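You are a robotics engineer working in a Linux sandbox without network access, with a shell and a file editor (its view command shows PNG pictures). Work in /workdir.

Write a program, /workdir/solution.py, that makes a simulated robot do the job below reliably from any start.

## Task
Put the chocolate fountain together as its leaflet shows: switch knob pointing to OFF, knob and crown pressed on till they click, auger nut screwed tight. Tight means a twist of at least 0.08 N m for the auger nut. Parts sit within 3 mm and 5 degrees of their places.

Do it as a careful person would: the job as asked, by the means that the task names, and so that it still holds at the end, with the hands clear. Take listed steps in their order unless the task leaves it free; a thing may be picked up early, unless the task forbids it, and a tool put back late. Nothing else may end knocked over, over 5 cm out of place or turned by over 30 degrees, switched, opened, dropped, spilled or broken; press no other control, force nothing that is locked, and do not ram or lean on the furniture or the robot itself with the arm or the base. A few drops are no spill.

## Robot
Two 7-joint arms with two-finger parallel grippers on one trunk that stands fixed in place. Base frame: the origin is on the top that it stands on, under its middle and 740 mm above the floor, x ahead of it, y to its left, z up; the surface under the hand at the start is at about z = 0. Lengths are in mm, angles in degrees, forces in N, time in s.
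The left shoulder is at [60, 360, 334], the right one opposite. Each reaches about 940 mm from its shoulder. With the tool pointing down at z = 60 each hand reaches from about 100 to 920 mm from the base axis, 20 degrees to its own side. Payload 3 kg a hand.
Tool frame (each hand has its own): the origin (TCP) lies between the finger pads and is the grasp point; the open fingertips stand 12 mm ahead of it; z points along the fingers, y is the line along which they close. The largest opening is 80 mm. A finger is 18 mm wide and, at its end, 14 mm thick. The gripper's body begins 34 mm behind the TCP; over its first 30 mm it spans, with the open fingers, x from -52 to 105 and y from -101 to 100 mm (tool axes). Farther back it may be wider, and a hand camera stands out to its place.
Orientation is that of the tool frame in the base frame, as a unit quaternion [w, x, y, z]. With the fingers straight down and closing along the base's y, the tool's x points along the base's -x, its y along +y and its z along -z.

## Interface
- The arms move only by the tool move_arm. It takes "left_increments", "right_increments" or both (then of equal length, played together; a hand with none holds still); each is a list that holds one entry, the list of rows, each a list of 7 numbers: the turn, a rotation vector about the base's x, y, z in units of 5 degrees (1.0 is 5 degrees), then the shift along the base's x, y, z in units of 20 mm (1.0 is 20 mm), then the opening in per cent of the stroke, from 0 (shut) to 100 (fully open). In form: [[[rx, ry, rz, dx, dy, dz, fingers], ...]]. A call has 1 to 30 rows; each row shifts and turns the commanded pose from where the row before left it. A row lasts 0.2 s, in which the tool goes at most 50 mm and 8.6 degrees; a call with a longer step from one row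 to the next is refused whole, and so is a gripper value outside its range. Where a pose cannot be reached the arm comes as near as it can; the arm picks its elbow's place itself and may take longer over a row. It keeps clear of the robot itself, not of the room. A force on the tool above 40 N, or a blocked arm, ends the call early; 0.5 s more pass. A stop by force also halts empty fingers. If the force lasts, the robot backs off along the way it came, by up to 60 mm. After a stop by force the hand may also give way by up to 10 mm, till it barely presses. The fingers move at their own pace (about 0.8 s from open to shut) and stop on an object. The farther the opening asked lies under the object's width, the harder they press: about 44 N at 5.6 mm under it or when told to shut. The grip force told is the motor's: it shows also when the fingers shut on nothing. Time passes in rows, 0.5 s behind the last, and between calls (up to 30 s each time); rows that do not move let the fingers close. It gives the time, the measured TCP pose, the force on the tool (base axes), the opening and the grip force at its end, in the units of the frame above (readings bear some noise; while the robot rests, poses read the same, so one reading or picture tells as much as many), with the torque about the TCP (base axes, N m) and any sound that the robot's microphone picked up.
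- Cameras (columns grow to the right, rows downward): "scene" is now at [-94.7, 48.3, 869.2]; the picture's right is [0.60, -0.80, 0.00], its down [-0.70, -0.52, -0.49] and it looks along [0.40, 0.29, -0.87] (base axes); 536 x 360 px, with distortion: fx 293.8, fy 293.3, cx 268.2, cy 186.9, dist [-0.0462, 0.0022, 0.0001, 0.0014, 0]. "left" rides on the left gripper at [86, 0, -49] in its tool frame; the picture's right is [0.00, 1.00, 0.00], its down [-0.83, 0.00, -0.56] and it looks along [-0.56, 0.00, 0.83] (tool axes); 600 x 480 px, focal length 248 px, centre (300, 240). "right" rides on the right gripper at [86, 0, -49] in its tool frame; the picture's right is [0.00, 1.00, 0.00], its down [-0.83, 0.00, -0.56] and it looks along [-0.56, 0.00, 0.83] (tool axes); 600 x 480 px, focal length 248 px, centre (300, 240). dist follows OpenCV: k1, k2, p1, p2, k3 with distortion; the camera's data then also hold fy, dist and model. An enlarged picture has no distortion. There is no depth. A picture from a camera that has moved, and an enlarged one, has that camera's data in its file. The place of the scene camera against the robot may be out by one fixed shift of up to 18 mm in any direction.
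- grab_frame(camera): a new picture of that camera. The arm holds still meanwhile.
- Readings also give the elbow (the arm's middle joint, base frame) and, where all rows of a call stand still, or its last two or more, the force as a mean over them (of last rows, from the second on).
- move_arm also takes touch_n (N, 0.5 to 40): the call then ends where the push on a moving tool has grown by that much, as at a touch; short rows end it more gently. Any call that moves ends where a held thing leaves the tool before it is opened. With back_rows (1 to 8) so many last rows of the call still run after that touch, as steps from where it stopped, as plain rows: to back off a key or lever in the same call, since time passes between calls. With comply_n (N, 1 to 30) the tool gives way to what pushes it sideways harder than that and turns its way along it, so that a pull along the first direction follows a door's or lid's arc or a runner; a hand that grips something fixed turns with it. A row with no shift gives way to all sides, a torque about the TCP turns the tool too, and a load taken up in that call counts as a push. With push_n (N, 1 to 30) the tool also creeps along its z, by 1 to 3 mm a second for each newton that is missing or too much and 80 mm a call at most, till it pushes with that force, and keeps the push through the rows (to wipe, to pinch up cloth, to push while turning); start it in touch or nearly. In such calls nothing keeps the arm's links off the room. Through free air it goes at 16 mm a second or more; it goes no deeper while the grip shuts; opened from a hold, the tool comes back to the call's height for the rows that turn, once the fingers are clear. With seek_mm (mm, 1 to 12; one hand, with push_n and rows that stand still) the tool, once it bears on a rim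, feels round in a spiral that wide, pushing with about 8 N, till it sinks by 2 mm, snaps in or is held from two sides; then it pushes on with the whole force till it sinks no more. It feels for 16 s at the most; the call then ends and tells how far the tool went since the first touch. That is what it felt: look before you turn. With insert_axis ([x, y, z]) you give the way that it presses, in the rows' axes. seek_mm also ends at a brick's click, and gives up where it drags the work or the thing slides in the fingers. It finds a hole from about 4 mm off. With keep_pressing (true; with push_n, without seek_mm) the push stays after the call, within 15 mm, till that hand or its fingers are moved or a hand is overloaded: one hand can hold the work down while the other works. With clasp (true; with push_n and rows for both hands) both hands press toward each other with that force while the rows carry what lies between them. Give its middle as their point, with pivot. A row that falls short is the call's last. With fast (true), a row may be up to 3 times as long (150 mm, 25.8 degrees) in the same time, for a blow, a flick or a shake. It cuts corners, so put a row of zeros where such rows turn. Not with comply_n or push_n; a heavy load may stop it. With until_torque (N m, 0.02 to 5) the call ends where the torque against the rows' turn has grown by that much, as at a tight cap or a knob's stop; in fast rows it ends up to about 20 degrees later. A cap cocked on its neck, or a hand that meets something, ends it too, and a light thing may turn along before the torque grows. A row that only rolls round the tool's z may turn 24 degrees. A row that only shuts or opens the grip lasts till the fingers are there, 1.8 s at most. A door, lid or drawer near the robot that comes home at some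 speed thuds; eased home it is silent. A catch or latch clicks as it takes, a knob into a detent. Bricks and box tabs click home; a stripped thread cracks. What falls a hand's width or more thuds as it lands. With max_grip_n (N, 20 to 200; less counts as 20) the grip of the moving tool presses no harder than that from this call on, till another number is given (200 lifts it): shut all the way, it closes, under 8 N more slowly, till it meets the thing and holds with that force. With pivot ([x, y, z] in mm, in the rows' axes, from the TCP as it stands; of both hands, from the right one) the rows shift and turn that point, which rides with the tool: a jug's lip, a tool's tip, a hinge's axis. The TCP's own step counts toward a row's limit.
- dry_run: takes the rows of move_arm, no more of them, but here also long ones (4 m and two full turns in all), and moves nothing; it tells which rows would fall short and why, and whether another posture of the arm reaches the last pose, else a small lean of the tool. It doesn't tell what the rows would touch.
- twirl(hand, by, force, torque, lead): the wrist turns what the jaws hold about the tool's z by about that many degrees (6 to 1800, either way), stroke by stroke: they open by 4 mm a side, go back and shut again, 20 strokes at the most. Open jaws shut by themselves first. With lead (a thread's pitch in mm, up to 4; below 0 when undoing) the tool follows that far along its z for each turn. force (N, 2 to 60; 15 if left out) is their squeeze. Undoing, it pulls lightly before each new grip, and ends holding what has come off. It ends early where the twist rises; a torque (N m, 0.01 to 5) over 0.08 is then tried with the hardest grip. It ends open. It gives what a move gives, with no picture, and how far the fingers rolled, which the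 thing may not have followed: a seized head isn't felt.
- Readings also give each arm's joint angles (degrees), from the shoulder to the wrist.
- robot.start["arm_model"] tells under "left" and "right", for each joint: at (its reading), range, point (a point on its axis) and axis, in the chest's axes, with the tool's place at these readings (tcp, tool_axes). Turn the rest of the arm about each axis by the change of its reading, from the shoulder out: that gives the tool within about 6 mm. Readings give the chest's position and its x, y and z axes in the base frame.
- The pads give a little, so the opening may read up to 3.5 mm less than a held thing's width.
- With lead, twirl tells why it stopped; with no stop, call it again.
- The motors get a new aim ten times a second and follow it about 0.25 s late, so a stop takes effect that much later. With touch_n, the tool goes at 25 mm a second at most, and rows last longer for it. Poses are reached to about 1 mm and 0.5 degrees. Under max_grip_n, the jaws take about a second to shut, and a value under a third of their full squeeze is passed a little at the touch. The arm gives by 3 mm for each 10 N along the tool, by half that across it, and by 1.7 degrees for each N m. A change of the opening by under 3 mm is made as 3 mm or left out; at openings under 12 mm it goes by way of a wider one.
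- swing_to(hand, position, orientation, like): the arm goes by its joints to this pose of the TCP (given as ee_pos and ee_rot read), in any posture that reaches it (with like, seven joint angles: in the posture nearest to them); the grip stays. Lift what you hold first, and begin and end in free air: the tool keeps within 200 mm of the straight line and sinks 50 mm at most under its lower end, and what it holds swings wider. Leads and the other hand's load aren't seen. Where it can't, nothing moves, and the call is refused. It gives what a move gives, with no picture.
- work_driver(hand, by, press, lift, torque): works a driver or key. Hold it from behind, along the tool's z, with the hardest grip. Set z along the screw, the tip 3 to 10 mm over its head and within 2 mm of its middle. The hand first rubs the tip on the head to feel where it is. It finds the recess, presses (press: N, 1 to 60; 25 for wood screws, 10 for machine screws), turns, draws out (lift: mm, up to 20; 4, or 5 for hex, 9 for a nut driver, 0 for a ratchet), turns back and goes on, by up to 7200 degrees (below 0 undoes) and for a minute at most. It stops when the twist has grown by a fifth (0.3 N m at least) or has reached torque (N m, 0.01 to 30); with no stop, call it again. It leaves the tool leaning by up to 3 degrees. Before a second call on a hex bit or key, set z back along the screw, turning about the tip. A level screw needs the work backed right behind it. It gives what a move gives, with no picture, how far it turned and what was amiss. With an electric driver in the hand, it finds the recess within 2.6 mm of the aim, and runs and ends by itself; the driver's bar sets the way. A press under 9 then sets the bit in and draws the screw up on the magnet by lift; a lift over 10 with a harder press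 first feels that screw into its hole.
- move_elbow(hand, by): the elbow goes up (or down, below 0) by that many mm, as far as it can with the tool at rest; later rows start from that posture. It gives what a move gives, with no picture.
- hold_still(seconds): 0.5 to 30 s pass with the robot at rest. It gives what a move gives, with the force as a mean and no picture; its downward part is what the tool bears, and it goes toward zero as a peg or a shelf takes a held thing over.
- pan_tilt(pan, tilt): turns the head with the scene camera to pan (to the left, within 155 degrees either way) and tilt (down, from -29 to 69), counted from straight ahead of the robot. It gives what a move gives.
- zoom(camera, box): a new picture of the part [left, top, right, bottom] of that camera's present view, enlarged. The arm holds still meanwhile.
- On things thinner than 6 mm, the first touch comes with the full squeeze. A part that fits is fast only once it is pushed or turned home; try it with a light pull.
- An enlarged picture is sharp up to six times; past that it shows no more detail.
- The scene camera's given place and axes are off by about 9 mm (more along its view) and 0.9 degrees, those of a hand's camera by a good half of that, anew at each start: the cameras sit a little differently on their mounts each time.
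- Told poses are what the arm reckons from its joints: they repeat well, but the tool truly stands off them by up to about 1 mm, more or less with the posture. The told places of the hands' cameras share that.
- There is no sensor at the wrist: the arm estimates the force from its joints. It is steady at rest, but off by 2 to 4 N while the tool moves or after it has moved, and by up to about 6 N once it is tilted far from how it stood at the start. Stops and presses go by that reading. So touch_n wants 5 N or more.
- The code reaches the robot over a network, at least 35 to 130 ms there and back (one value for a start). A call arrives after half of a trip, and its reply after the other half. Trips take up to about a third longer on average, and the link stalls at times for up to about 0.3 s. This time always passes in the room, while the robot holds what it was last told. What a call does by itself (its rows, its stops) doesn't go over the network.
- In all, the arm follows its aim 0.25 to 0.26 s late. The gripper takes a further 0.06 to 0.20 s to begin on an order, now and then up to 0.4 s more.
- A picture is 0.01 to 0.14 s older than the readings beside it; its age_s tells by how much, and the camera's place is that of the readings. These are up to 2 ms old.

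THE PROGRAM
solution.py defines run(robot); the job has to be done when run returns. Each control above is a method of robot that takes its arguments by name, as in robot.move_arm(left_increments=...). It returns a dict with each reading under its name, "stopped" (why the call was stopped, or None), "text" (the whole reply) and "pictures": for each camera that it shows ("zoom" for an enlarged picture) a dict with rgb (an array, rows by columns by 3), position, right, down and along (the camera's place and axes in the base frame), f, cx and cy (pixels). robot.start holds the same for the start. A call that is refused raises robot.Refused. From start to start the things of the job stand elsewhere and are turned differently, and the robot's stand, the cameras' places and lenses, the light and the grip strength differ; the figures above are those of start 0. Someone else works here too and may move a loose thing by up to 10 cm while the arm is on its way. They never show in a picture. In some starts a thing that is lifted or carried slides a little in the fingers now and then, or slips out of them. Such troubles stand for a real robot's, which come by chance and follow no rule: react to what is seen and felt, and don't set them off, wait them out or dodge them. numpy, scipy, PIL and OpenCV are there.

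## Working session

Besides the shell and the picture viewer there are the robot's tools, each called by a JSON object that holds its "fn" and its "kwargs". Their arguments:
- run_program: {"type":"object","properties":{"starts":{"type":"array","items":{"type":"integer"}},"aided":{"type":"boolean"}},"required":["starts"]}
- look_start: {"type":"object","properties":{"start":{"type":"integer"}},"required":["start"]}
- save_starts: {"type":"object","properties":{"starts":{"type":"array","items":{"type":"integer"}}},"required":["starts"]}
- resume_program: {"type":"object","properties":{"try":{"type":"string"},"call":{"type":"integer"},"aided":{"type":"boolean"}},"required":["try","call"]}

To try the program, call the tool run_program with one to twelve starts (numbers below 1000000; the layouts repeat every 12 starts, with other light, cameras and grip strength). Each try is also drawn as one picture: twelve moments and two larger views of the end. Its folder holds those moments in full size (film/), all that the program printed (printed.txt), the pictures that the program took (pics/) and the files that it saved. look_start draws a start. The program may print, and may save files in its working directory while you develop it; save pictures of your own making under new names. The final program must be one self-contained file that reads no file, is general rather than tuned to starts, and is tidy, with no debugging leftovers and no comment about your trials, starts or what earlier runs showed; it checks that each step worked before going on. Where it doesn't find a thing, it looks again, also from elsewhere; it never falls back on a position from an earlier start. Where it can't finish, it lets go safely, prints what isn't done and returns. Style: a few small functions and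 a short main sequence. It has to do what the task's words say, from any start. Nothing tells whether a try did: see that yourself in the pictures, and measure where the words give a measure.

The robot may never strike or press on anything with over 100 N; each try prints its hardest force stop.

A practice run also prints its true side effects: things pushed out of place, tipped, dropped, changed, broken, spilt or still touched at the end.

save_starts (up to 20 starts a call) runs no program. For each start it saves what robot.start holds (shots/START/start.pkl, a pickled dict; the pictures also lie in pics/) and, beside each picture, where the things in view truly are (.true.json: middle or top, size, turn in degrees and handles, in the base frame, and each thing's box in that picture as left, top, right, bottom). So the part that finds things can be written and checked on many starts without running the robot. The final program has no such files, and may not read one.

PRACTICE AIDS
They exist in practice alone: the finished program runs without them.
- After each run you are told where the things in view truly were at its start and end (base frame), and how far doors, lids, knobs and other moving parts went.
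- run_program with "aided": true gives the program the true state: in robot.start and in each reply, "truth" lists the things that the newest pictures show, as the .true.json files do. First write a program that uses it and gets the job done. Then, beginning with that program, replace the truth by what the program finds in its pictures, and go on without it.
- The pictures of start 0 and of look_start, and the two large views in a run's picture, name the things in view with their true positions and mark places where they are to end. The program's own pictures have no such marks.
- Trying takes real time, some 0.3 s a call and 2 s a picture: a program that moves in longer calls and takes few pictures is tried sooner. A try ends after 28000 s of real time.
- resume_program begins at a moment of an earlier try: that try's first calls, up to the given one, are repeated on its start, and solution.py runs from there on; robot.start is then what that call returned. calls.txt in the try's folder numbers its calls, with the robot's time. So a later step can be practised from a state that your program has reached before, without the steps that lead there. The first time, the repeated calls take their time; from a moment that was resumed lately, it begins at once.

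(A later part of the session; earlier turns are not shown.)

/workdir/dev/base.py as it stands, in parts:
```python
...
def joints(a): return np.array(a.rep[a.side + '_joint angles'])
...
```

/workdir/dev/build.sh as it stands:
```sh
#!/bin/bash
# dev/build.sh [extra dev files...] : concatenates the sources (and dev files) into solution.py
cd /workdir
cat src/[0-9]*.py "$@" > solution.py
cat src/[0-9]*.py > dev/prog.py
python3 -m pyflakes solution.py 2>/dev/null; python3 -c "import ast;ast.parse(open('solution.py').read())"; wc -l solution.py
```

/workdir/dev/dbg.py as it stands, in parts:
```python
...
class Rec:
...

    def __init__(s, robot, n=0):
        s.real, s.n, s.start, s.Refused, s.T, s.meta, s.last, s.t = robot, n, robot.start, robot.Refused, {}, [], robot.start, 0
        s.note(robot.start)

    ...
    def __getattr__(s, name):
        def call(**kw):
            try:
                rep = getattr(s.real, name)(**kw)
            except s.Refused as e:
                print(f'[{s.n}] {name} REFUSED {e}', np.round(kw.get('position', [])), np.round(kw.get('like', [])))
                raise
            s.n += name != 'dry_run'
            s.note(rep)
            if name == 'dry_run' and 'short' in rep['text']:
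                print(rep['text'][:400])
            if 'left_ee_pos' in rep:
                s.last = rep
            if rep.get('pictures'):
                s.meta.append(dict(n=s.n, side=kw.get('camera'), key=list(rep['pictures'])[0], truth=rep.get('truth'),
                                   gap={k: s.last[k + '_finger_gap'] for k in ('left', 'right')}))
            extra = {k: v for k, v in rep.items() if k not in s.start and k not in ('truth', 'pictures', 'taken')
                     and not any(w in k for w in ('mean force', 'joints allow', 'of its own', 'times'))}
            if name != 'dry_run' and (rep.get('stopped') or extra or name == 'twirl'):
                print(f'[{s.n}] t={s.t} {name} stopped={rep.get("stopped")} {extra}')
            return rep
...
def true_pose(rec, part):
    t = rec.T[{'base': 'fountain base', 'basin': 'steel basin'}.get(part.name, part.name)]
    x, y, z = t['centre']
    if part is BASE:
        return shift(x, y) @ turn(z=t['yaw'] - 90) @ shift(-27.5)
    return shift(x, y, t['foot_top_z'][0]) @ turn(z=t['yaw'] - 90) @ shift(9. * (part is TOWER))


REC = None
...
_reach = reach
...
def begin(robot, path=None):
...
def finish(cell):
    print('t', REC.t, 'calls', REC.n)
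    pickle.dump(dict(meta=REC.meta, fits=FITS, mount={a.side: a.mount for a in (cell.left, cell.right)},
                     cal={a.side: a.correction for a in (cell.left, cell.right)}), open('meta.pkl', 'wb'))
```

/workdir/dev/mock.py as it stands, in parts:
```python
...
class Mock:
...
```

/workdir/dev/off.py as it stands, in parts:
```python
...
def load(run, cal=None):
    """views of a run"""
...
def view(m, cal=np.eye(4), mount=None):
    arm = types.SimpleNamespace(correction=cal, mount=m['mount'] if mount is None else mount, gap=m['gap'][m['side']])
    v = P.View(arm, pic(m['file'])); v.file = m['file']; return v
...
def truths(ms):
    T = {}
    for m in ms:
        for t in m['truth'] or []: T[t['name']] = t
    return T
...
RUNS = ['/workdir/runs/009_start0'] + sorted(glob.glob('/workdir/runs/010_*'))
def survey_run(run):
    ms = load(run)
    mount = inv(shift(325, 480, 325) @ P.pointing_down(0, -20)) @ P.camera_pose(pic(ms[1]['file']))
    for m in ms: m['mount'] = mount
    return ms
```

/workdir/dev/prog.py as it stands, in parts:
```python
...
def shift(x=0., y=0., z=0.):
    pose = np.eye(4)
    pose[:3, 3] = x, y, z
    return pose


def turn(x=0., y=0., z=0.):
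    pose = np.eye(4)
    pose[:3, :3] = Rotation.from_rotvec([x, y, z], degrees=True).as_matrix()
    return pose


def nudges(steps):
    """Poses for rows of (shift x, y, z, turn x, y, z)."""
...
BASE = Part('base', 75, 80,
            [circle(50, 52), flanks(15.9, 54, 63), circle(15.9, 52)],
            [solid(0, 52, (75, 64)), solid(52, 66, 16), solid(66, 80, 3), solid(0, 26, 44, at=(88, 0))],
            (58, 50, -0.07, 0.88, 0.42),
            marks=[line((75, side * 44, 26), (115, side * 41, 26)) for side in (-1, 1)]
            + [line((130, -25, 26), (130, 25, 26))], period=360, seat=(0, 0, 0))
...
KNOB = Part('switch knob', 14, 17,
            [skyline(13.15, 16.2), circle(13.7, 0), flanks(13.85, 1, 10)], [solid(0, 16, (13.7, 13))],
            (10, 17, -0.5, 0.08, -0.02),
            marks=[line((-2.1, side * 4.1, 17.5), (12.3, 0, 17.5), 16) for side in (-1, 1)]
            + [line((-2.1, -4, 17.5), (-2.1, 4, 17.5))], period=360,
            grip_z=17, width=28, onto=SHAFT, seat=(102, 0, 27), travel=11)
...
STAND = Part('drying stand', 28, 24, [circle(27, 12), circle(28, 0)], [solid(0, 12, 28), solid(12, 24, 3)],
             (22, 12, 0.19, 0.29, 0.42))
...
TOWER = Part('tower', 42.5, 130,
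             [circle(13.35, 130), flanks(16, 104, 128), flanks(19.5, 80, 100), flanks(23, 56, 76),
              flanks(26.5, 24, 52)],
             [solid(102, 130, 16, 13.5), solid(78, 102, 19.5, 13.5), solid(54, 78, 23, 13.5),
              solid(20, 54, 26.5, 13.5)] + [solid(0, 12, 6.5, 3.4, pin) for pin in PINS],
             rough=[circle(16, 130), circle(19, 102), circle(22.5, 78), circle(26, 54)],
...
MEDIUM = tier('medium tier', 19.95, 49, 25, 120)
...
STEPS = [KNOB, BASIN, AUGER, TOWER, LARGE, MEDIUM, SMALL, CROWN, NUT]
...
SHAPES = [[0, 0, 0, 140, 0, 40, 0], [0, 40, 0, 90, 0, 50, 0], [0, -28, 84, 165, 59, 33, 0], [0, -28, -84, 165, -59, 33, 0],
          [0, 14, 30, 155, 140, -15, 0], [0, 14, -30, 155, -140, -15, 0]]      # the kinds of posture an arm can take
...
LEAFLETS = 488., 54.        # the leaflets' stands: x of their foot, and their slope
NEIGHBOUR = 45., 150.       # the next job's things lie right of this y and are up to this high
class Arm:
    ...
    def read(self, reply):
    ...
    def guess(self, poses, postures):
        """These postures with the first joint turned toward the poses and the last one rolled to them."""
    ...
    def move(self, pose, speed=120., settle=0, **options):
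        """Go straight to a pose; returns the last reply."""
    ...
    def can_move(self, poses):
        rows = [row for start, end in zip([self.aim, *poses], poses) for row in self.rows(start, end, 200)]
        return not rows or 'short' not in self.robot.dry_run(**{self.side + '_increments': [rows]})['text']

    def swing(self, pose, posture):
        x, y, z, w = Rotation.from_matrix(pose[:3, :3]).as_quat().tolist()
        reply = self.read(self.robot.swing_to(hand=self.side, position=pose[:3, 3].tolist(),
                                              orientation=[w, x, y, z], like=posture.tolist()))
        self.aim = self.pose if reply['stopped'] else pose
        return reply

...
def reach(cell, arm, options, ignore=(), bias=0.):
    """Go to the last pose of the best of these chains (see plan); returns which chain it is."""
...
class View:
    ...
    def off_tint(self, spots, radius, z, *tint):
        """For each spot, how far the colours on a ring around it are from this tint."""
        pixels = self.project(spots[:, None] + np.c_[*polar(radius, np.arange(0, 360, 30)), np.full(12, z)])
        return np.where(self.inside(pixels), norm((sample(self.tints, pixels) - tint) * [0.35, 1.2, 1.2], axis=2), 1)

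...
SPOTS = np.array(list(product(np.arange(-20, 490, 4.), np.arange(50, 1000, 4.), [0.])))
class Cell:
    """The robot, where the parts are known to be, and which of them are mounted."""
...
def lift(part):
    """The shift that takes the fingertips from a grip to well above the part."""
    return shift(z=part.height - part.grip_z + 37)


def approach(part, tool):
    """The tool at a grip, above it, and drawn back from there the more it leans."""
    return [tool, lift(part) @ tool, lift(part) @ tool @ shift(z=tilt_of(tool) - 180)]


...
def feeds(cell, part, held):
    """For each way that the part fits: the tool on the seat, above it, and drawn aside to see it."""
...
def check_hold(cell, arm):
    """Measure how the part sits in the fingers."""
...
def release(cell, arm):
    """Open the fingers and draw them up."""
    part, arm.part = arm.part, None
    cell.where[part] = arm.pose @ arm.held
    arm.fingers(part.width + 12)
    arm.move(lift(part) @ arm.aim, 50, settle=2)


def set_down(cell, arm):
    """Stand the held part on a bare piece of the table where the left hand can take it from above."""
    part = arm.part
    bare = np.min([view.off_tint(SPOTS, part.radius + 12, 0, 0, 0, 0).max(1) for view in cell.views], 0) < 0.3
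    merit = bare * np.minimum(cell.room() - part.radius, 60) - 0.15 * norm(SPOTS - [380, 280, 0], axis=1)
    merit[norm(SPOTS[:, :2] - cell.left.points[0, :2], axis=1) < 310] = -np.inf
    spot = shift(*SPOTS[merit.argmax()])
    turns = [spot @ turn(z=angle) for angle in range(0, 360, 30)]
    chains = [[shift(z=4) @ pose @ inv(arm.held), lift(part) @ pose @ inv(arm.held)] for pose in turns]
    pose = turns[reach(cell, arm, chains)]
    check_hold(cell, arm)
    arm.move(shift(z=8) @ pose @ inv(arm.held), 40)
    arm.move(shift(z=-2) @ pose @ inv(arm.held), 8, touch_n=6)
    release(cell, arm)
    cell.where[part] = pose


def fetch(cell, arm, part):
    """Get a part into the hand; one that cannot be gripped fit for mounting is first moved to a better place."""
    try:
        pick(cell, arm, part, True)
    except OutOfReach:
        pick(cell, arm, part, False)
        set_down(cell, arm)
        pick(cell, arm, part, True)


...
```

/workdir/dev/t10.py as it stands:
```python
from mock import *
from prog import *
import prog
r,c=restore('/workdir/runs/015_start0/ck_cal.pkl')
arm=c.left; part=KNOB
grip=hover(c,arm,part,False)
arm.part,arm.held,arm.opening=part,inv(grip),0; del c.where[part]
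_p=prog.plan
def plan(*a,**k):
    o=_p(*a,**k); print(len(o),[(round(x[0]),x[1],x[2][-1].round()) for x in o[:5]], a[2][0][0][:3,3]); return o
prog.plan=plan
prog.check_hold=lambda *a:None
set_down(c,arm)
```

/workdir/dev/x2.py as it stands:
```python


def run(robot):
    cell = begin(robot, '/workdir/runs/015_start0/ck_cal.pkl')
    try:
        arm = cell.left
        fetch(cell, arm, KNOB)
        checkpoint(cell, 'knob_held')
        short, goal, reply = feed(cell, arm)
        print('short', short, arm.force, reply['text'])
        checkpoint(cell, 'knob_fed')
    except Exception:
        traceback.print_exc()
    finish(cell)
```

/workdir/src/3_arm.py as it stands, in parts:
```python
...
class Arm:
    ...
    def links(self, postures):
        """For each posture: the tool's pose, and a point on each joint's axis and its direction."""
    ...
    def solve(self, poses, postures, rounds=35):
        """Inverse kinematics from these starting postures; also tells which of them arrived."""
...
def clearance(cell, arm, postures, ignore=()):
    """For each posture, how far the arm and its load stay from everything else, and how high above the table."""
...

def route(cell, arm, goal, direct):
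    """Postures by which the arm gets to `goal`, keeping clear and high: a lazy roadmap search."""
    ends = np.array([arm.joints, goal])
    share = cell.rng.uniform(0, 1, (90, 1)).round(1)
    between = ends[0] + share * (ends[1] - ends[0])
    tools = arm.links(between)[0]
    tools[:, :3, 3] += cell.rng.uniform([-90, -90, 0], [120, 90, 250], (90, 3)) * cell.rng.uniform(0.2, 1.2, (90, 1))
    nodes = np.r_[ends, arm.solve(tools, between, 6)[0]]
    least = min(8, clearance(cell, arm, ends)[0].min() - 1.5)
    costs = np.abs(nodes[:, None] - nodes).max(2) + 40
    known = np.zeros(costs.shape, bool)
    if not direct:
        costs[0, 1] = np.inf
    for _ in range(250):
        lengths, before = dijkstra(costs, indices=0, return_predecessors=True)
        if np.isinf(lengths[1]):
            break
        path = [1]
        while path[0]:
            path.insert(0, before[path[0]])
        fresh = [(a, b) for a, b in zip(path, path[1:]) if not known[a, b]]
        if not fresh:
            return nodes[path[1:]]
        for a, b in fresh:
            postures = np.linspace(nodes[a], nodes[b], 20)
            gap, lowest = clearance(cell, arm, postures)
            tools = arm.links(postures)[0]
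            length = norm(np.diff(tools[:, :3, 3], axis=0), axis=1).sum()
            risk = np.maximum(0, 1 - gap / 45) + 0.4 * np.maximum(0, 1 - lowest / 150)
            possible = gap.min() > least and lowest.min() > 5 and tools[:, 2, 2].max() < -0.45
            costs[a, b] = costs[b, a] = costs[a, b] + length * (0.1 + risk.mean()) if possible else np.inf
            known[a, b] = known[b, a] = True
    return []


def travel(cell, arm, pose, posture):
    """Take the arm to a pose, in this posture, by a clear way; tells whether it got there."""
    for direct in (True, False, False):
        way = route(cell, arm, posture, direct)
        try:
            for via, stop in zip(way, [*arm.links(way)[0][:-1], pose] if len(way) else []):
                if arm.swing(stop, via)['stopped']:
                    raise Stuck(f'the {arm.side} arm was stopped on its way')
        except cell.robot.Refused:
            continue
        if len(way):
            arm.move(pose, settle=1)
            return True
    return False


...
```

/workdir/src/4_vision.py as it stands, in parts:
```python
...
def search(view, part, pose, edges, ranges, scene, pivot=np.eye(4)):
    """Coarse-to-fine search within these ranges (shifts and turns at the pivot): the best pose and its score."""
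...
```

```bash
cd /workdir && python3 - <<'E'
s=open('src/5_job.py').read()
a=s.index('def set_down'); b=s.index('def fetch')
s=s[:a]+'''def free_spots(cell, part):
    """A few bare places on the table with room for the part and the hand, the handiest first."""
    bare = np.min([view.off_tint(SPOTS, part.radius + 12, 0, 0, 0, 0).max(1) for view in cell.views], 0) < 0.3
    room = np.minimum(cell.room(), LEAFLETS[0] - 50 - SPOTS[:, 0]) - part.radius
    reach_out = norm(SPOTS[:, :2] - cell.left.points[0, :2], axis=1)
    merit = np.minimum(room, 50) - 0.05 * np.abs(reach_out - 340)
    spots, left = [], bare & (room > 12) & (reach_out > 240)
    while left.any() and len(spots) < 5:
        spots.append(SPOTS[left][merit[left].argmax()])
        left &= norm(SPOTS - spots[-1], axis=1) > 45
    return spots


def set_down(cell, arm):
    """Stand the held part where the hand can take it from above."""
    part = arm.part
    places = [shift(*spot) @ turn(z=angle) for spot in free_spots(cell, part) for angle in range(0, 360, 30)]
    chains = [approach(part, shift(z=3) @ place @ inv(arm.held)) for place in places]
    place = places[reach(cell, arm, chains, bias=np.arange(len(places)) // 12 * 10)]
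    check_hold(cell, arm)
    tool, above, away = approach(part, place @ inv(arm.held))
    arm.move(above, 60)
    arm.move(shift(z=6) @ tool, 40)
    arm.move(shift(z=-2) @ tool, 8, touch_n=6)
    release(cell, arm)
    cell.where[part] = place


'''+s[b:]
s=s.replace('''    arm.move(lift(part) @ arm.aim, 50, settle=2)
''','''    for pose in approach(part, arm.aim)[1:]:
        arm.move(pose, 50)
''')
open('src/5_job.py','w').write(s)
E
dev/build.sh dev/dbg.py dev/x2.py; cd dev; python3 t10.py; cat > t14.py <<'E'
from mock import *
from prog import *
import off
for k in range(12):
    run=off.RUNS[k]; ms=off.survey_run(run); cal=np.load(run+'/cal.npy')
    if cal.shape!=(4,4): cal=nudges(cal)
    T=off.truths(ms[:3]); r=Mock(k); c=Cell(r)
    for p in [BASE,STAND]+STEPS: c.where[p]=off.true_pose(T,p)
    c.views=[off.view(m,cal) for m in ms[:3]]
    for part in (KNOB,TOWER,MEDIUM):
        w=c.where.pop(part); print(k,part.name,[s[:2].astype(int).tolist() for s in free_spots(c,part)]); c.where[part]=w
E
python3 t14.py
```

```text
1014 solution.py
  swing left [224.7 281.  173.4] [ 32.4 -14.9  -3.1 162.8  -4.4  78.9 -10. ]
  swing left [141.3 215.3  88.4] [ 56.2   7.2   0.1 160.5   4.6  67.2   1.2]
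53 [(50, np.int64(2), array([-96.,  28.,  -2., 123.,  19.,  83.,  10.])), (52, np.int64(2), array([-91.,  28.,  -6., 123.,  21.,  84.,   9.])), (55, np.int64(2), array([-105.,   28.,    7.,  123.,   16.,   82.,   13.])), (56, np.int64(3), array([-104.,   21.,   -3.,  135.,   36.,   74.,   16.])), (58, np.int64(3), array([-98.,  22.,  -9., 135.,  38.,  75.,  14.]))] [ 98.  701.5  22.9]
0 switch knob [[96, 698], [176, 50], [276, 594], [128, 50], [60, 726]]
0 tower [[88, 698], [140, 50], [92, 50], [112, 738], [116, 90]]
0 medium tier [[136, 50], [92, 722], [92, 62], [140, 98], [92, 770]]
1 switch knob [[180, 50], [268, 606], [132, 50], [84, 50], [60, 734]]
1 tower [[96, 698], [144, 50], [96, 50], [84, 742], [108, 650]]
1 medium tier [[140, 50], [96, 62], [144, 98], [96, 778], [100, 110]]
2 switch knob [[96, 698], [144, 690], [176, 50], [296, 574], [128, 50]]
2 tower [[96, 698], [140, 50], [132, 726], [96, 62], [96, 650]]
2 medium tier [[104, 698], [136, 50], [132, 734], [104, 82], [104, 770]]
3 switch knob [[176, 50], [264, 610], [128, 50], [80, 50], [332, 94]]
3 tower [[140, 50], [100, 738], [100, 74], [144, 98], [140, 762]]
3 medium tier [[132, 50], [108, 90], [136, 126], [240, 798], [212, 838]]
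4 switch knob [[180, 50], [132, 50], [84, 50], [72, 734], [340, 94]]
4 tower [[124, 694], [148, 50], [100, 734], [104, 62], [100, 654]]
4 medium tier [[140, 50], [108, 82], [144, 110], [108, 806], [228, 778]]
5 switch knob [[124, 694], [76, 698], [176, 50], [292, 578], [128, 50]]
5 tower [[92, 698], [144, 50], [96, 50], [124, 730], [84, 754]]
5 medium tier [[88, 702], [136, 50], [88, 50], [120, 734], [112, 90]]
6 switch knob [[180, 50], [132, 50], [68, 674], [84, 50], [124, 650]]
6 tower [[96, 698], [144, 50], [96, 50], [128, 730], [96, 650]]
6 medium tier [[136, 50], [100, 78], [140, 102], [100, 598], [256, 814]]
7 switch knob [[176, 50], [72, 710], [128, 50], [336, 118], [80, 50]]
7 tower [[100, 698], [140, 50], [124, 738], [96, 650], [100, 74]]
7 medium tier [[136, 50], [108, 86], [104, 762], [152, 770], [196, 786]]
8 switch knob [[96, 698], [176, 50], [128, 50], [80, 50], [64, 730]]
8 tower [[140, 50], [92, 50], [92, 738], [116, 90], [128, 766]]
8 medium tier [[132, 50], [96, 78], [136, 102], [100, 858], [144, 878]]
9 switch knob [[96, 698], [180, 50], [140, 710], [132, 50], [56, 722]]
9 tower [[96, 698], [144, 50], [96, 50], [124, 734], [84, 654]]
9 medium tier [[96, 698], [136, 50], [92, 62], [144, 98], [92, 618]]
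10 switch knob [[124, 694], [76, 698], [172, 686], [176, 50], [292, 586]]
10 tower [[88, 702], [140, 50], [132, 718], [92, 50], [180, 718]]
10 medium tier [[92, 714], [136, 50], [96, 74], [92, 762], [92, 810]]
11 switch knob [[244, 646], [96, 698], [180, 50], [268, 606], [132, 50]]
11 tower [[144, 50], [96, 50], [92, 730], [136, 742], [208, 726]]
11 medium tier [[136, 50], [100, 78], [140, 102], [100, 838], [136, 866]]Traceback (most recent call last):
  File "/workdir/dev/t10.py", line 13, in <module>
    set_down(c,arm)
    ~~~~~~~~^^^^^^^
  File "/workdir/dev/prog.py", line 847, in set_down
    place = places[reach(cell, arm, chains, bias=np.arange(len(places)) // 12 * 10)]
                   ~~~~~^^^^^^^^^^^^^^^^^^^^^^^^^^^^^^^^^^^^^^^^^^^^^^^^^^^^^^^^^^^
  File "/workdir/dev/prog.py", line 440, in reach
    raise OutOfReach(f'the {arm.side} arm cannot reach the place')
prog.OutOfReach: the left arm cannot reach the place
```

```bash
cd /workdir && python3 - <<'E'
s=open('src/5_job.py').read()
s=s.replace("    room = np.minimum(cell.room(), LEAFLETS[0] - 50 - SPOTS[:, 0]) - part.radius\n","    room = np.min([cell.room(), LEAFLETS[0] - 50 - SPOTS[:, 0], SPOTS[:, 1] - NEIGHBOUR[0] - 70], 0) - part.radius\n")
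open('src/5_job.py','w').write(s)
E
dev/build.sh dev/dbg.py dev/x2.py; cd dev; python3 t14.py | head -9;  cat >> t10.py <<'E'
E
sed -i 's/^set_down(c,arm)/_r=prog.route\ndef route(cell,arm,goal,direct):\n    w=_r(cell,arm,goal,direct); ps=np.linspace(arm.joints,goal,10); print("route",len(w),goal.round(),clearance(cell,arm,ps),arm.links(ps)[0][:,2,2]); return w\nprog.route=route\nset_down(c,arm)/' t10.py; python3 t10.py 2>&1 | cut -c1-330
```

```text
1014 solution.py
0 switch knob [[96, 698], [276, 594], [60, 726], [60, 670], [136, 722]]
0 tower [[88, 698], [112, 738], [152, 762], [88, 778], [84, 614]]
0 medium tier [[92, 722], [92, 770], [92, 822], [104, 866], [140, 894]]
1 switch knob [[268, 606], [60, 734], [108, 742], [224, 594], [152, 754]]
1 tower [[96, 698], [84, 742], [108, 650], [128, 762], [132, 606]]
1 medium tier [[96, 778], [140, 790], [108, 822], [184, 810], [240, 814]]
2 switch knob [[96, 698], [144, 690], [296, 574], [68, 734], [68, 662]]
2 tower [[96, 698], [132, 726], [96, 650], [96, 754], [172, 750]]
2 medium tier [[104, 698], [132, 734], [104, 770], [172, 758], [220, 766]]
  swing left [224.7 281.  173.4] [ 32.4 -14.9  -3.1 162.8  -4.4  78.9 -10. ]
  swing left [141.3 215.3  88.4] [ 56.2   7.2   0.1 160.5   4.6  67.2   1.2]
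96 [(50, np.int64(2), array([-96.,  28.,  -2., 123.,  19.,  83.,  10.])), (52, np.int64(2), array([-91.,  28.,  -6., 123.,  21.,  84.,   9.])), (55, np.int64(2), array([-105.,   28.,    7.,  123.,   16.,   82.,   13.])), (56, np.int64(3), array([-104.,   21.,   -3.,  135.,   36.,   74.,   16.])), (58, np.int64(3), array([-98.,  
route 0 [-96.  28.  -2. 123.  19.  83.  10.] (array([  7.6,  31. ,  51.9,  47.5,  20.2,  11. ,  26. ,   9.4, -19.4,  75.4]), array([68. , 68.3, 68.5, 68.7, 68.9, 69.2, 69.6, 70. , 70.4, 71. ])) [-0.6 -0.6 -0.6 -0.6 -0.6 -0.6 -0.6 -0.6 -0.6 -0.6]
route 0 [-96.  28.  -2. 123.  19.  83.  10.] (array([  7.6,  31. ,  51.9,  47.5,  20.2,  11. ,  26. ,   9.4, -19.4,  75.4]), array([68. , 68.3, 68.5, 68.7, 68.9, 69.2, 69.6, 70. , 70.4, 71. ])) [-0.6 -0.6 -0.6 -0.6 -0.6 -0.6 -0.6 -0.6 -0.6 -0.6]
route 0 [-96.  28.  -2. 123.  19.  83.  10.] (array([  7.6,  31. ,  51.9,  47.5,  20.2,  11. ,  26. ,   9.4, -19.4,  75.4]), array([68. , 68.3, 68.5, 68.7, 68.9, 69.2, 69.6, 70. , 70.4, 71. ])) [-0.6 -0.6 -0.6 -0.6 -0.6 -0.6 -0.6 -0.6 -0.6 -0.6]
route 0 [-104.   21.   -3.  135.   36.   74.   16.] (array([  7.6,  43. ,  47.8,  43.7,  11.4,  14.7,   1.5, -14.6,  12. ,  75.4]), array([68. , 67.4, 66.9, 66.5, 66.5, 66.7, 67.2, 68.1, 69.4, 71. ])) [-0.6 -0.6 -0.6 -0.6 -0.6 -0.6 -0.6 -0.6 -0.6 -0.6]
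route 0 [-104.   21.   -3.  135.   36.   74.   16.] (array([  7.6,  43. ,  47.8,  43.7,  11.4,  14.7,   1.5, -14.6,  12. ,  75.4]), array([68. , 67.4, 66.9, 66.5, 66.5, 66.7, 67.2, 68.1, 69.4, 71. ])) [-0.6 -0.6 -0.6 -0.6 -0.6 -0.6 -0.6 -0.6 -0.6 -0.6]
route 0 [-104.   21.   -3.  135.   36.   74.   16.] (array([  7.6,  43. ,  47.8,  43.7,  11.4,  14.7,   1.5, -14.6,  12. ,  75.4]), array([68. , 67.4, 66.9, 66.5, 66.5, 66.7, 67.2, 68.1, 69.4, 71. ])) [-0.6 -0.6 -0.6 -0.6 -0.6 -0.6 -0.6 -0.6 -0.6 -0.6]
route 0 [-111.   13.   -3.  150.   58.   63.   17.] (array([  7.6,  53.8,  46.5,  42.7,  23.8,  13. ,  16.6, -21.6,  21.6,  75.4]), array([68. , 66.5, 65.4, 64.8, 64.6, 65. , 65.8, 67.1, 68.8, 71. ])) [-0.6 -0.6 -0.6 -0.6 -0.6 -0.6 -0.6 -0.6 -0.6 -0.6]
route 0 [-111.   13.   -3.  150.   58.   63.   17.] (array([  7.6,  53.8,  46.5,  42.7,  23.8,  13. ,  16.6, -21.6,  21.6,  75.4]), array([68. , 66.5, 65.4, 64.8, 64.6, 65. , 65.8, 67.1, 68.8, 71. ])) [-0.6 -0.6 -0.6 -0.6 -0.6 -0.6 -0.6 -0.6 -0.6 -0.6]
route 0 [-111.   13.   -3.  150.   58.   63.   17.] (array([  7.6,  53.8,  46.5,  42.7,  23.8,  13. ,  16.6, -21.6,  21.6,  75.4]), array([68. , 66.5, 65.4, 64.8, 64.6, 65. , 65.8, 67.1, 68.8, 71. ])) [-0.6 -0.6 -0.6 -0.6 -0.6 -0.6 -0.6 -0.6 -0.6 -0.6]
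route 0 [-122.   22.   14.  136.   31.   71.   20.] (array([  7.6,  42.6,  45.9,  42.1,   9.8,  11.4,   1.3, -14.5,  11.8,  75.4]), array([68. , 66.4, 65. , 64. , 63.5, 63.4, 64.1, 65.5, 67.8, 71. ])) [-0.6 -0.6 -0.6 -0.6 -0.6 -0.6 -0.6 -0.6 -0.6 -0.6]
route 0 [-122.   22.   14.  136.   31.   71.   20.] (array([  7.6,  42.6,  45.9,  42.1,   9.8,  11.4,   1.3, -14.5,  11.8,  75.4]), array([68. , 66.4, 65. , 64. , 63.5, 63.4, 64.1, 65.5, 67.8, 71. ])) [-0.6 -0.6 -0.6 -0.6 -0.6 -0.6 -0.6 -0.6 -0.6 -0.6]
route 0 [-122.   22.   14.  136.   31.   71.   20.] (array([  7.6,  42.6,  45.9,  42.1,   9.8,  11.4,   1.3, -14.5,  11.8,  75.4]), array([68. , 66.4, 65. , 64. , 63.5, 63.4, 64.1, 65.5, 67.8, 71. ])) [-0.6 -0.6 -0.6 -0.6 -0.6 -0.6 -0.6 -0.6 -0.6 -0.6]
route 0 [-90.  34.  -0. 112.  -0.  90.  -0.] (array([  7.6,  26. ,  54.8,  46.9,  18.3,   6.8,  35.2,  -7.8, -18.7,  58.8]), array([68. , 68.8, 69.4, 69.9, 70.3, 70.6, 70.8, 71. , 71. , 71. ])) [-0.6 -0.6 -0.6 -0.6 -0.6 -0.6 -0.6 -0.6 -0.6 -0.6]
route 0 [-90.  34.  -0. 112.  -0.  90.  -0.] (array([  7.6,  26. ,  54.8,  46.9,  18.3,   6.8,  35.2,  -7.8, -18.7,  58.8]), array([68. , 68.8, 69.4, 69.9, 70.3, 70.6, 70.8, 71. , 71. , 71. ])) [-0.6 -0.6 -0.6 -0.6 -0.6 -0.6 -0.6 -0.6 -0.6 -0.6]
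route 0 [-90.  34.  -0. 112.  -0.  90.  -0.] (array([  7.6,  26. ,  54.8,  46.9,  18.3,   6.8,  35.2,  -7.8, -18.7,  58.8]), array([68. , 68.8, 69.4, 69.9, 70.3, 70.6, 70.8, 71. , 71. , 71. ])) [-0.6 -0.6 -0.6 -0.6 -0.6 -0.6 -0.6 -0.6 -0.6 -0.6]
route 0 [-112.    4.   -1.  165.   89.   55.   13.] (array([  7.6,  53.4,  51.8,  42.9,  24.6,  15.5,   9.5, -26.9,  12.3,  75.4]), array([68. , 66.4, 65.5, 65.4, 65.9, 66.7, 67.8, 69. , 70.1, 71. ])) [-0.6 -0.6 -0.6 -0.6 -0.6 -0.6 -0.6 -0.6 -0.6 -0.6]
route 0 [-112.    4.   -1.  165.   89.   55.   13.] (array([  7.6,  53.4,  51.8,  42.9,  24.6,  15.5,   9.5, -26.9,  12.3,  75.4]), array([68. , 66.4, 65.5, 65.4, 65.9, 66.7, 67.8, 69. , 70.1, 71. ])) [-0.6 -0.6 -0.6 -0.6 -0.6 -0.6 -0.6 -0.6 -0.6 -0.6]
route 0 [-112.    4.   -1.  165.   89.   55.   13.] (array([  7.6,  53.4,  51.8,  42.9,  24.6,  15.5,   9.5, -26.9,  12.3,  75.4]), array([68. , 66.4, 65.5, 65.4, 65.9, 66.7, 67.8, 69. , 70.1, 71. ])) [-0.6 -0.6 -0.6 -0.6 -0.6 -0.6 -0.6 -0.6 -0.6 -0.6]
Traceback (most recent call last):
  File "/workdir/dev/t10.py", line 17, in <module>
    set_down(c,arm)
    ~~~~~~~~^^^^^^^
  File "/workdir/dev/prog.py", line 847, in set_down
    place = places[reach(cell, arm, chains, bias=np.arange(len(places)) // 12 * 10)]
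                   ~~~~~^^^^^^^^^^^^^^^^^^^^^^^^^^^^^^^^^^^^^^^^^^^^^^^^^^^^^^^^^^^
  File "/workdir/dev/prog.py", line 440, in reach
    raise OutOfReach(f'the {arm.side} arm cannot reach the place')
prog.OutOfReach: the left arm cannot reach the place
```

```bash
cd /workdir && python3 - <<'E'
s=open('src/3_arm.py').read()
a=s.index('def route'); b=s.index('def travel')
s=s[:a]+'''def route(cell, arm, goal, direct):
    """Postures by which the arm gets to `goal`, keeping clear and high: a lazy roadmap search."""
    def risks(postures):
        gap, lowest = clearance(cell, arm, postures)
        possible = (gap > least) & (lowest > 5) & (arm.links(postures)[0][:, 2, 2] < -0.45)
        return np.where(possible, 0.1 + np.maximum(0, 1 - gap / 45) + 0.4 * np.maximum(0, 1 - lowest / 150), np.inf)

    ends = np.array([arm.joints, goal])
    least = min(8, clearance(cell, arm, ends)[0].min() - 1.5)
    between = ends[0] + cell.rng.uniform(0, 1, (90, 1)).round(1) * (ends[1] - ends[0])
    tools = arm.links(between)[0]
    tools[:, :3, 3] += cell.rng.uniform([-90, -90, 0], [120, 90, 250], (90, 3)) * cell.rng.uniform(0.2, 1.2, (90, 1))
    nodes = np.r_[ends, arm.solve(tools, between, 6)[0]]
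    places, risk = arm.links(nodes)[0][:, :3, 3], risks(nodes)
    turning = np.abs(nodes[:, None] - nodes).max(2) + 40
    costs = turning + (norm(places[:, None] - places, axis=2) + 1) * (risk[:, None] + risk) / 2
    costs[0, 1], known = turning[0, 1] if direct else np.inf, set()
    while len(known) < 600:
        lengths, before = dijkstra(costs, indices=0, return_predecessors=True)
        if np.isinf(lengths[1]):
            break
        path = [1]
        while path[0]:
            path.insert(0, before[path[0]])
        fresh = set(zip(path, path[1:])) - known
        if not fresh:
            return nodes[path[1:]]
        for a, b in fresh:
            postures = np.linspace(nodes[a], nodes[b], 20)
            length = norm(np.diff(arm.links(postures)[0][:, :3, 3], axis=0), axis=1).sum() + 1
            costs[a, b] = turning[a, b] + length * risks(postures).mean()
        known |= fresh
    return []


'''+s[b:]
open('src/3_arm.py','w').write(s)
E
dev/build.sh dev/dbg.py dev/x2.py; cd dev; time python3 t10.py 2>&1 | cut -c1-330
```

```text
1014 solution.py
  swing left [224.7 281.  173.4] [ 32.4 -14.9  -3.1 162.8  -4.4  78.9 -10. ]
  swing left [141.3 215.3  88.4] [ 56.2   7.2   0.1 160.5   4.6  67.2   1.2]
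96 [(50, np.int64(2), array([-96.,  28.,  -2., 123.,  19.,  83.,  10.])), (52, np.int64(2), array([-91.,  28.,  -6., 123.,  21.,  84.,   9.])), (55, np.int64(2), array([-105.,   28.,    7.,  123.,   16.,   82.,   13.])), (56, np.int64(3), array([-104.,   21.,   -3.,  135.,   36.,   74.,   16.])), (58, np.int64(3), array([-98.,  
route 3 [-96.  28.  -2. 123.  19.  83.  10.] (array([  7.6,  31. ,  51.9,  47.5,  20.2,  11. ,  26. ,   9.4, -19.4,  75.4]), array([68. , 68.3, 68.5, 68.7, 68.9, 69.2, 69.6, 70. , 70.4, 71. ])) [-0.6 -0.6 -0.6 -0.6 -0.6 -0.6 -0.6 -0.6 -0.6 -0.6]
  swing left [216.2 239.8 165.4] [ 27.2  -4.9   1.2 156.7   9.5  82.6   6. ]
  swing left [178.2 661.6 245.8] [-69.1   3.7  -5.7 130.3   9.3 100.2   8.4]
  swing left [ 71.4 740.6  91.4] [-96.   27.8  -1.5 122.8  19.   82.8  10.4]
real	0m1.562s
user	0m1.600s
sys	0m0.166s
```

{"fn": "resume_program", "kwargs": {"try": "015_start0", "call": 32, "aided": true}}

```text
start 0: the program ran to its end; ended at 120 s after 58 calls; force stops 0; side effects: cf knob is still touched; picture: runs/019_start0/film.png
truly, at the start (base frame, mm): fountain base middle [334.0, 467.0, 40.0], turned -92.0 degrees; steel basin middle [385.0, 690.0, 22.0], turned -65.0 degrees; auger middle [199.0, 650.0, 79.0], turned -86.0 degrees; tower middle [236.0, 808.0, 65.0], turned -31.0 degrees; large tier middle [400.0, 310.0, 13.0], turned -90.0 degrees; medium tier middle [217.0, 311.0, 13.0], turned -100.0 degrees; small tier middle [310.0, 195.0, 12.0], turned -90.0 degrees; switch knob middle [110.0, 253.0, 9.0], turned -20.0 degrees; crown middle [402.0, 175.0, 9.0], turned -70.0 degrees; auger nut middle [175.0, 554.0, 12.0], turned -99.0 degrees; pump leaflet middle [589.0, 140.0, 133.0], turned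 -90.0 degrees; thumb nut middle [309.0, -76.0, 123.0], turned -90.0 degrees; thumb nut middle [265.0, 1.0, 123.0], turned -90.0 degrees; clamp ring middle [265.0, -39.0, 116.0], turned -90.0 degrees; pump housing middle [265.0, -67.0, 97.0], turned -90.0 degrees; thumb nut middle [221.0, -76.0, 123.0], turned -90.0 degrees
truly, at the end (base frame, mm): fountain base middle [334.0, 467.0, 40.0], turned -92.0 degrees; steel basin middle [385.0, 690.0, 22.0], turned -65.0 degrees; auger middle [199.0, 650.0, 79.0], turned -86.0 degrees; tower middle [236.0, 808.0, 65.0], turned -31.0 degrees; large tier middle [400.0, 310.0, 13.0], turned -90.0 degrees; medium tier middle [217.0, 311.0, 13.0], turned -100.0 degrees; small tier middle [310.0, 195.0, 12.0], turned -90.0 degrees; switch knob middle [337.0, 610.0, 179.0], turned -180.0 degrees; crown middle [402.0, 175.0, 9.0], turned -70.0 degrees; auger nut middle [175.0, 554.0, 12.0], turned -99.0 degrees; drying stand middle [199.0, 650.0, 12.0], turned -106.0 degrees; fountain leaflet middle [589.0, 570.0, 133.0], turned -90.0 degrees; thumb nut middle [309.0, -76.0, 123.0], turned -90.0 degrees; thumb nut middle [221.0, -76.0, 123.0], turned -90.0 degrees; clamp ring middle [265.0, -39.0, 116.0], turned -90.0 degrees; pump housing middle [265.0, -67.0, 97.0], turned -90.0 degrees
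 tool changed by as much as was asked; the commanded pose now lies on the row's line, as far along as the tool got {'stopped in row 5 (left hand)': "the force on the tool changed by as much as was asked; the commanded pose now lies on the row's line, as far along as the tool got"}
[61] t=95.9 reach left [ 96. 698.  54.] q [-84.   9.  -0. 165.  -1.   6. -53.] (2.3s)
[62] t=95.9 fit#4 switch knob at [ 97.24 697.89  -0.38] yaw 60.2 tilt 0.0 moved [ 1.24 -0.11 -0.38] [0.   0.   0.21] share 0.90 (0.2s)
[64] t=98.4 reach left [ 97. 698.  54.] q [-84.   9.  -0. 165.  -1.   6. -53.] (1.7s)
[65] t=98.4 fit#5 switch knob at [ 97.31 697.86  -0.58] yaw 60.3 tilt 0.0 moved [ 0.07 -0.02 -0.21] [0.   0.   0.07] share 0.90 (0.2s)
[71] t=105.5 fit#6 switch knob HELD at [ 98.54 697.47  36.46] yaw 61.1 tilt 2.2 moved [0.94 0.43 0.19] [ 1.38 -1.78  0.86] share 0.97 (0.1s)
=== checkpoint knob_held after call 71 t=105.5
[72] swing_to REFUSED it found no way there; nothing moved [239. 482.  66.] [ -15.   10.  -35.  162. -139.  -12. -122.]
[73] swing_to REFUSED it found no way there; nothing moved [239. 482.  66.] [ -15.   10.  -35.  162. -139.  -12. -122.]
[73] swing_to REFUSED it found no way there; nothing moved [281. 561.  96.] [ -19.    6.  -40.  158. -127.  -11. -130.]
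[73] swing_to REFUSED it found no way there; nothing moved [274. 542. 109.] [-24.  -4.   8. 171.  97.  -8. -30.]
[73] swing_to REFUSED it found no way there; nothing moved [243. 592. 130.] [-24.  -8.  -4. 171.  97.  -9. -44.]
[74] swing_to REFUSED it found no way there; nothing moved [239. 482.  66.] [-72.  12.  47. 161. 145. -12. -24.]
[74] swing_to REFUSED it found no way there; nothing moved [239. 482.  66.] [-101.   23.   82.  171.  100.  -22.   27.]
[75] swing_to REFUSED it found no way there; nothing moved [239. 482.  66.] [-101.   23.   82.  171.  100.  -22.   27.]
[76] swing_to REFUSED it found no way there; nothing moved [239. 482.  66.] [-101.   23.   82.  171.  100.  -22.   27.]
Traceback (most recent call last):
  File "solution.py", line 1009, in run
    short, goal, reply = feed(cell, arm)
                         ~~~~^^^^^^^^^^^
  File "solution.py", line 873, in feed
    index = reach(cell, arm, chains, beneath(cell, part))
  File "solution.py", line 959, in reach
    i = _reach(cell, arm, options, ignore, bias)
  File "solution.py", line 440, in reach
    raise OutOfReach(f'the {arm.side} arm cannot reach the place')
<run_path>.OutOfReach: the left arm cannot reach the place
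t 119.9 calls 76
```

```bash
cd /workdir && cut -c1-220 runs/019_start0/printed.txt | head -14
```

```text
[37] t=61.2 reach left [141. 215.  88.] q [ 55.   7.   1. 161.   4.  67.   1.] (4.1s)
[38] t=61.2 fit#0 switch knob at [110.51 253.4   -0.29] yaw -109.7 tilt 0.0 moved [ 0.12 -0.17 -0.29] [0.   0.   1.44] share 0.84 (0.2s)
[40] t=63.9 reach left [142. 216.  88.] q [ 54.   7.   1. 161.   5.  67.   1.] (1.9s)
[41] t=63.9 fit#1 switch knob at [110.5  253.47   0.05] yaw -109.9 tilt 0.0 moved [-0.02  0.08  0.34] [ 0.    0.   -0.24] share 0.90 (0.2s)
[47] t=72.9 fit#2 switch knob HELD at [139.9  220.17  70.28] yaw -110.3 tilt 2.4 moved [-1.69  2.22 -0.7 ] [ 1.86  1.63 -0.53] share 0.82 (0.1s)
[51] t=82.3 reach left [ 72. 739.  92.] q [-98.  26.   1. 125.  18.  79.  11.] (9.5s)
[52] t=82.3 fit#3 switch knob HELD at [ 76.5  733.53  71.48] yaw 57.2 tilt 1.0 moved [ 0.33  0.1  -1.  ] [-0.32 -0.87 -2.84] share 1.00 (0.1s)
[55] t=87.1 move_arm stopped=stopped in row 5 (left hand): the force on the tool changed by as much as was asked; the commanded pose now lies on the row's line, as far along as the tool got {'stopped in row 5 (left hand)
[61] t=95.9 reach left [ 96. 698.  54.] q [-84.   9.  -0. 165.  -1.   6. -53.] (2.3s)
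[62] t=95.9 fit#4 switch knob at [ 97.24 697.89  -0.38] yaw 60.2 tilt 0.0 moved [ 1.24 -0.11 -0.38] [0.   0.   0.21] share 0.90 (0.2s)
[64] t=98.4 reach left [ 97. 698.  54.] q [-84.   9.  -0. 165.  -1.   6. -53.] (1.7s)
[65] t=98.4 fit#5 switch knob at [ 97.31 697.86  -0.58] yaw 60.3 tilt 0.0 moved [ 0.07 -0.02 -0.21] [0.   0.   0.07] share 0.90 (0.2s)
[71] t=105.5 fit#6 switch knob HELD at [ 98.54 697.47  36.46] yaw 61.1 tilt 2.2 moved [0.94 0.43 0.19] [ 1.38 -1.78  0.86] share 0.97 (0.1s)
=== checkpoint knob_held after call 71 t=105.5
```

View /workdir/runs/019_start0/film.png

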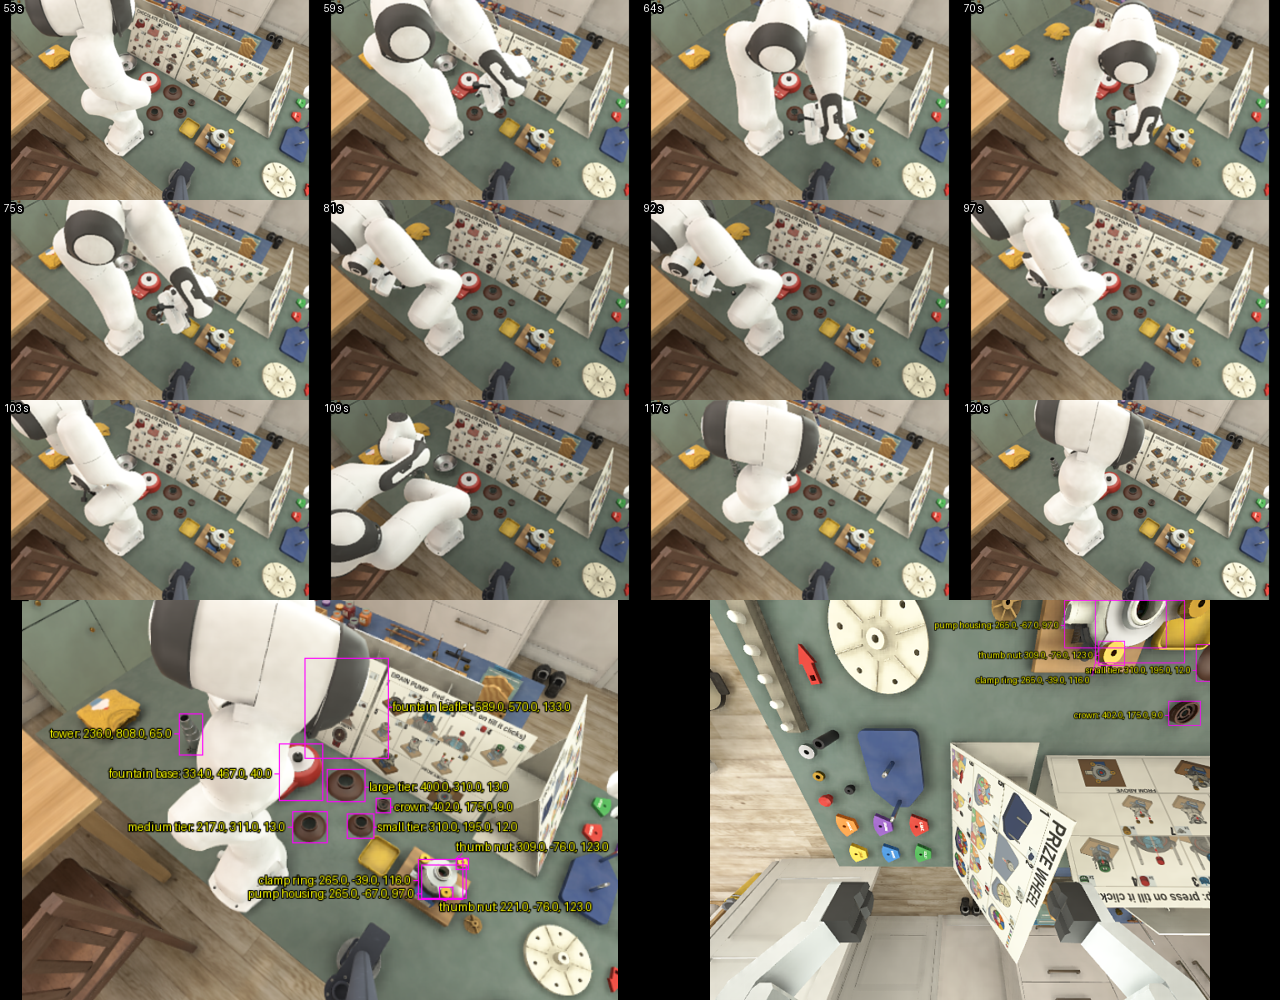

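```bash
cd /workdir && cat > dev/x5.py <<'E'


def run(robot):
    cell = begin(robot, '/workdir/runs/019_start0/ck_knob_held.pkl')
    arm = cell.left
    REC.quiet = True
    try:
        chains = feeds(cell, KNOB, arm.held)
        goal = chains[0][-1]
        arm.move(shift(z=200) @ arm.aim)
        home = shift(60, 0, 200) @ goal
        _reach(cell, arm, [[home]])
        hq = arm.joints.copy()
        print('home', hq)
        for shape in (4, 5):
            for d in ((0, 0, 0), (0, 0, 20), (0, 0, 40), (0, 0, 80), (30, 20, 40), (30, 20, 80), (60, 40, 80), (60, 40, 140)):
                pose = shift(*d) @ goal
                q, ok = arm.solve(pose[None], arm.guess(pose[None], np.array([SHAPES[shape]], float)))
                ps = np.linspace(arm.joints, q[0], 20)
                g, low = clearance(cell, arm, ps)
                try:
                    t0 = REC.t
                    arm.swing(pose, q[0])
                    res = f'ok {arm.joints.round()} {REC.t - t0:.1f}s'
                    if d == (60, 40, 80):
                        res += ' rows ' + str(arm.can_move([shift(z=80) @ goal, goal, chains[0][1], chains[0][0]]))
                    arm.swing(home, hq)
                except REC.Refused:
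                    res = 'REFUSED'
                print(d, ok, q[0].round(), 'gap', g.min().round(), g[-1].round(), 'minz', arm.links(ps)[0][:, 2, 3].min().round(), res)
    except Exception:
        traceback.print_exc()
    finish(cell)
E
python3 - <<'E'
s=open('/workdir/dev/dbg.py').read()
s=s.replace("                print(f'[{s.n}] {name} REFUSED","                if not s.quiet: print(f'[{s.n}] {name} REFUSED")
s=s.replace("    def __init__(s, robot, n=0):","    quiet = False\n\n    def __init__(s, robot, n=0):")
s=s.replace("""print(f'[{s.n}] t={s.t} {name} stopped={rep.get("stopped")} {extra}')""","""extra = {k: v for k, v in extra.items() if not k.startswith('stopped')}
                print(f'[{s.n}] t={s.t} {name} stopped={str(rep.get("stopped")).replace("the force on the tool changed by as much as was asked", "TOUCH").split("; the commanded")[0]} z={rep.get("left_ee_pos")} F={rep.get("left_wrist_force")} {extra}')""")
open('/workdir/dev/dbg.py','w').write(s)
E
dev/build.sh dev/dbg.py dev/x5.py
```

```text
1036 solution.py
```

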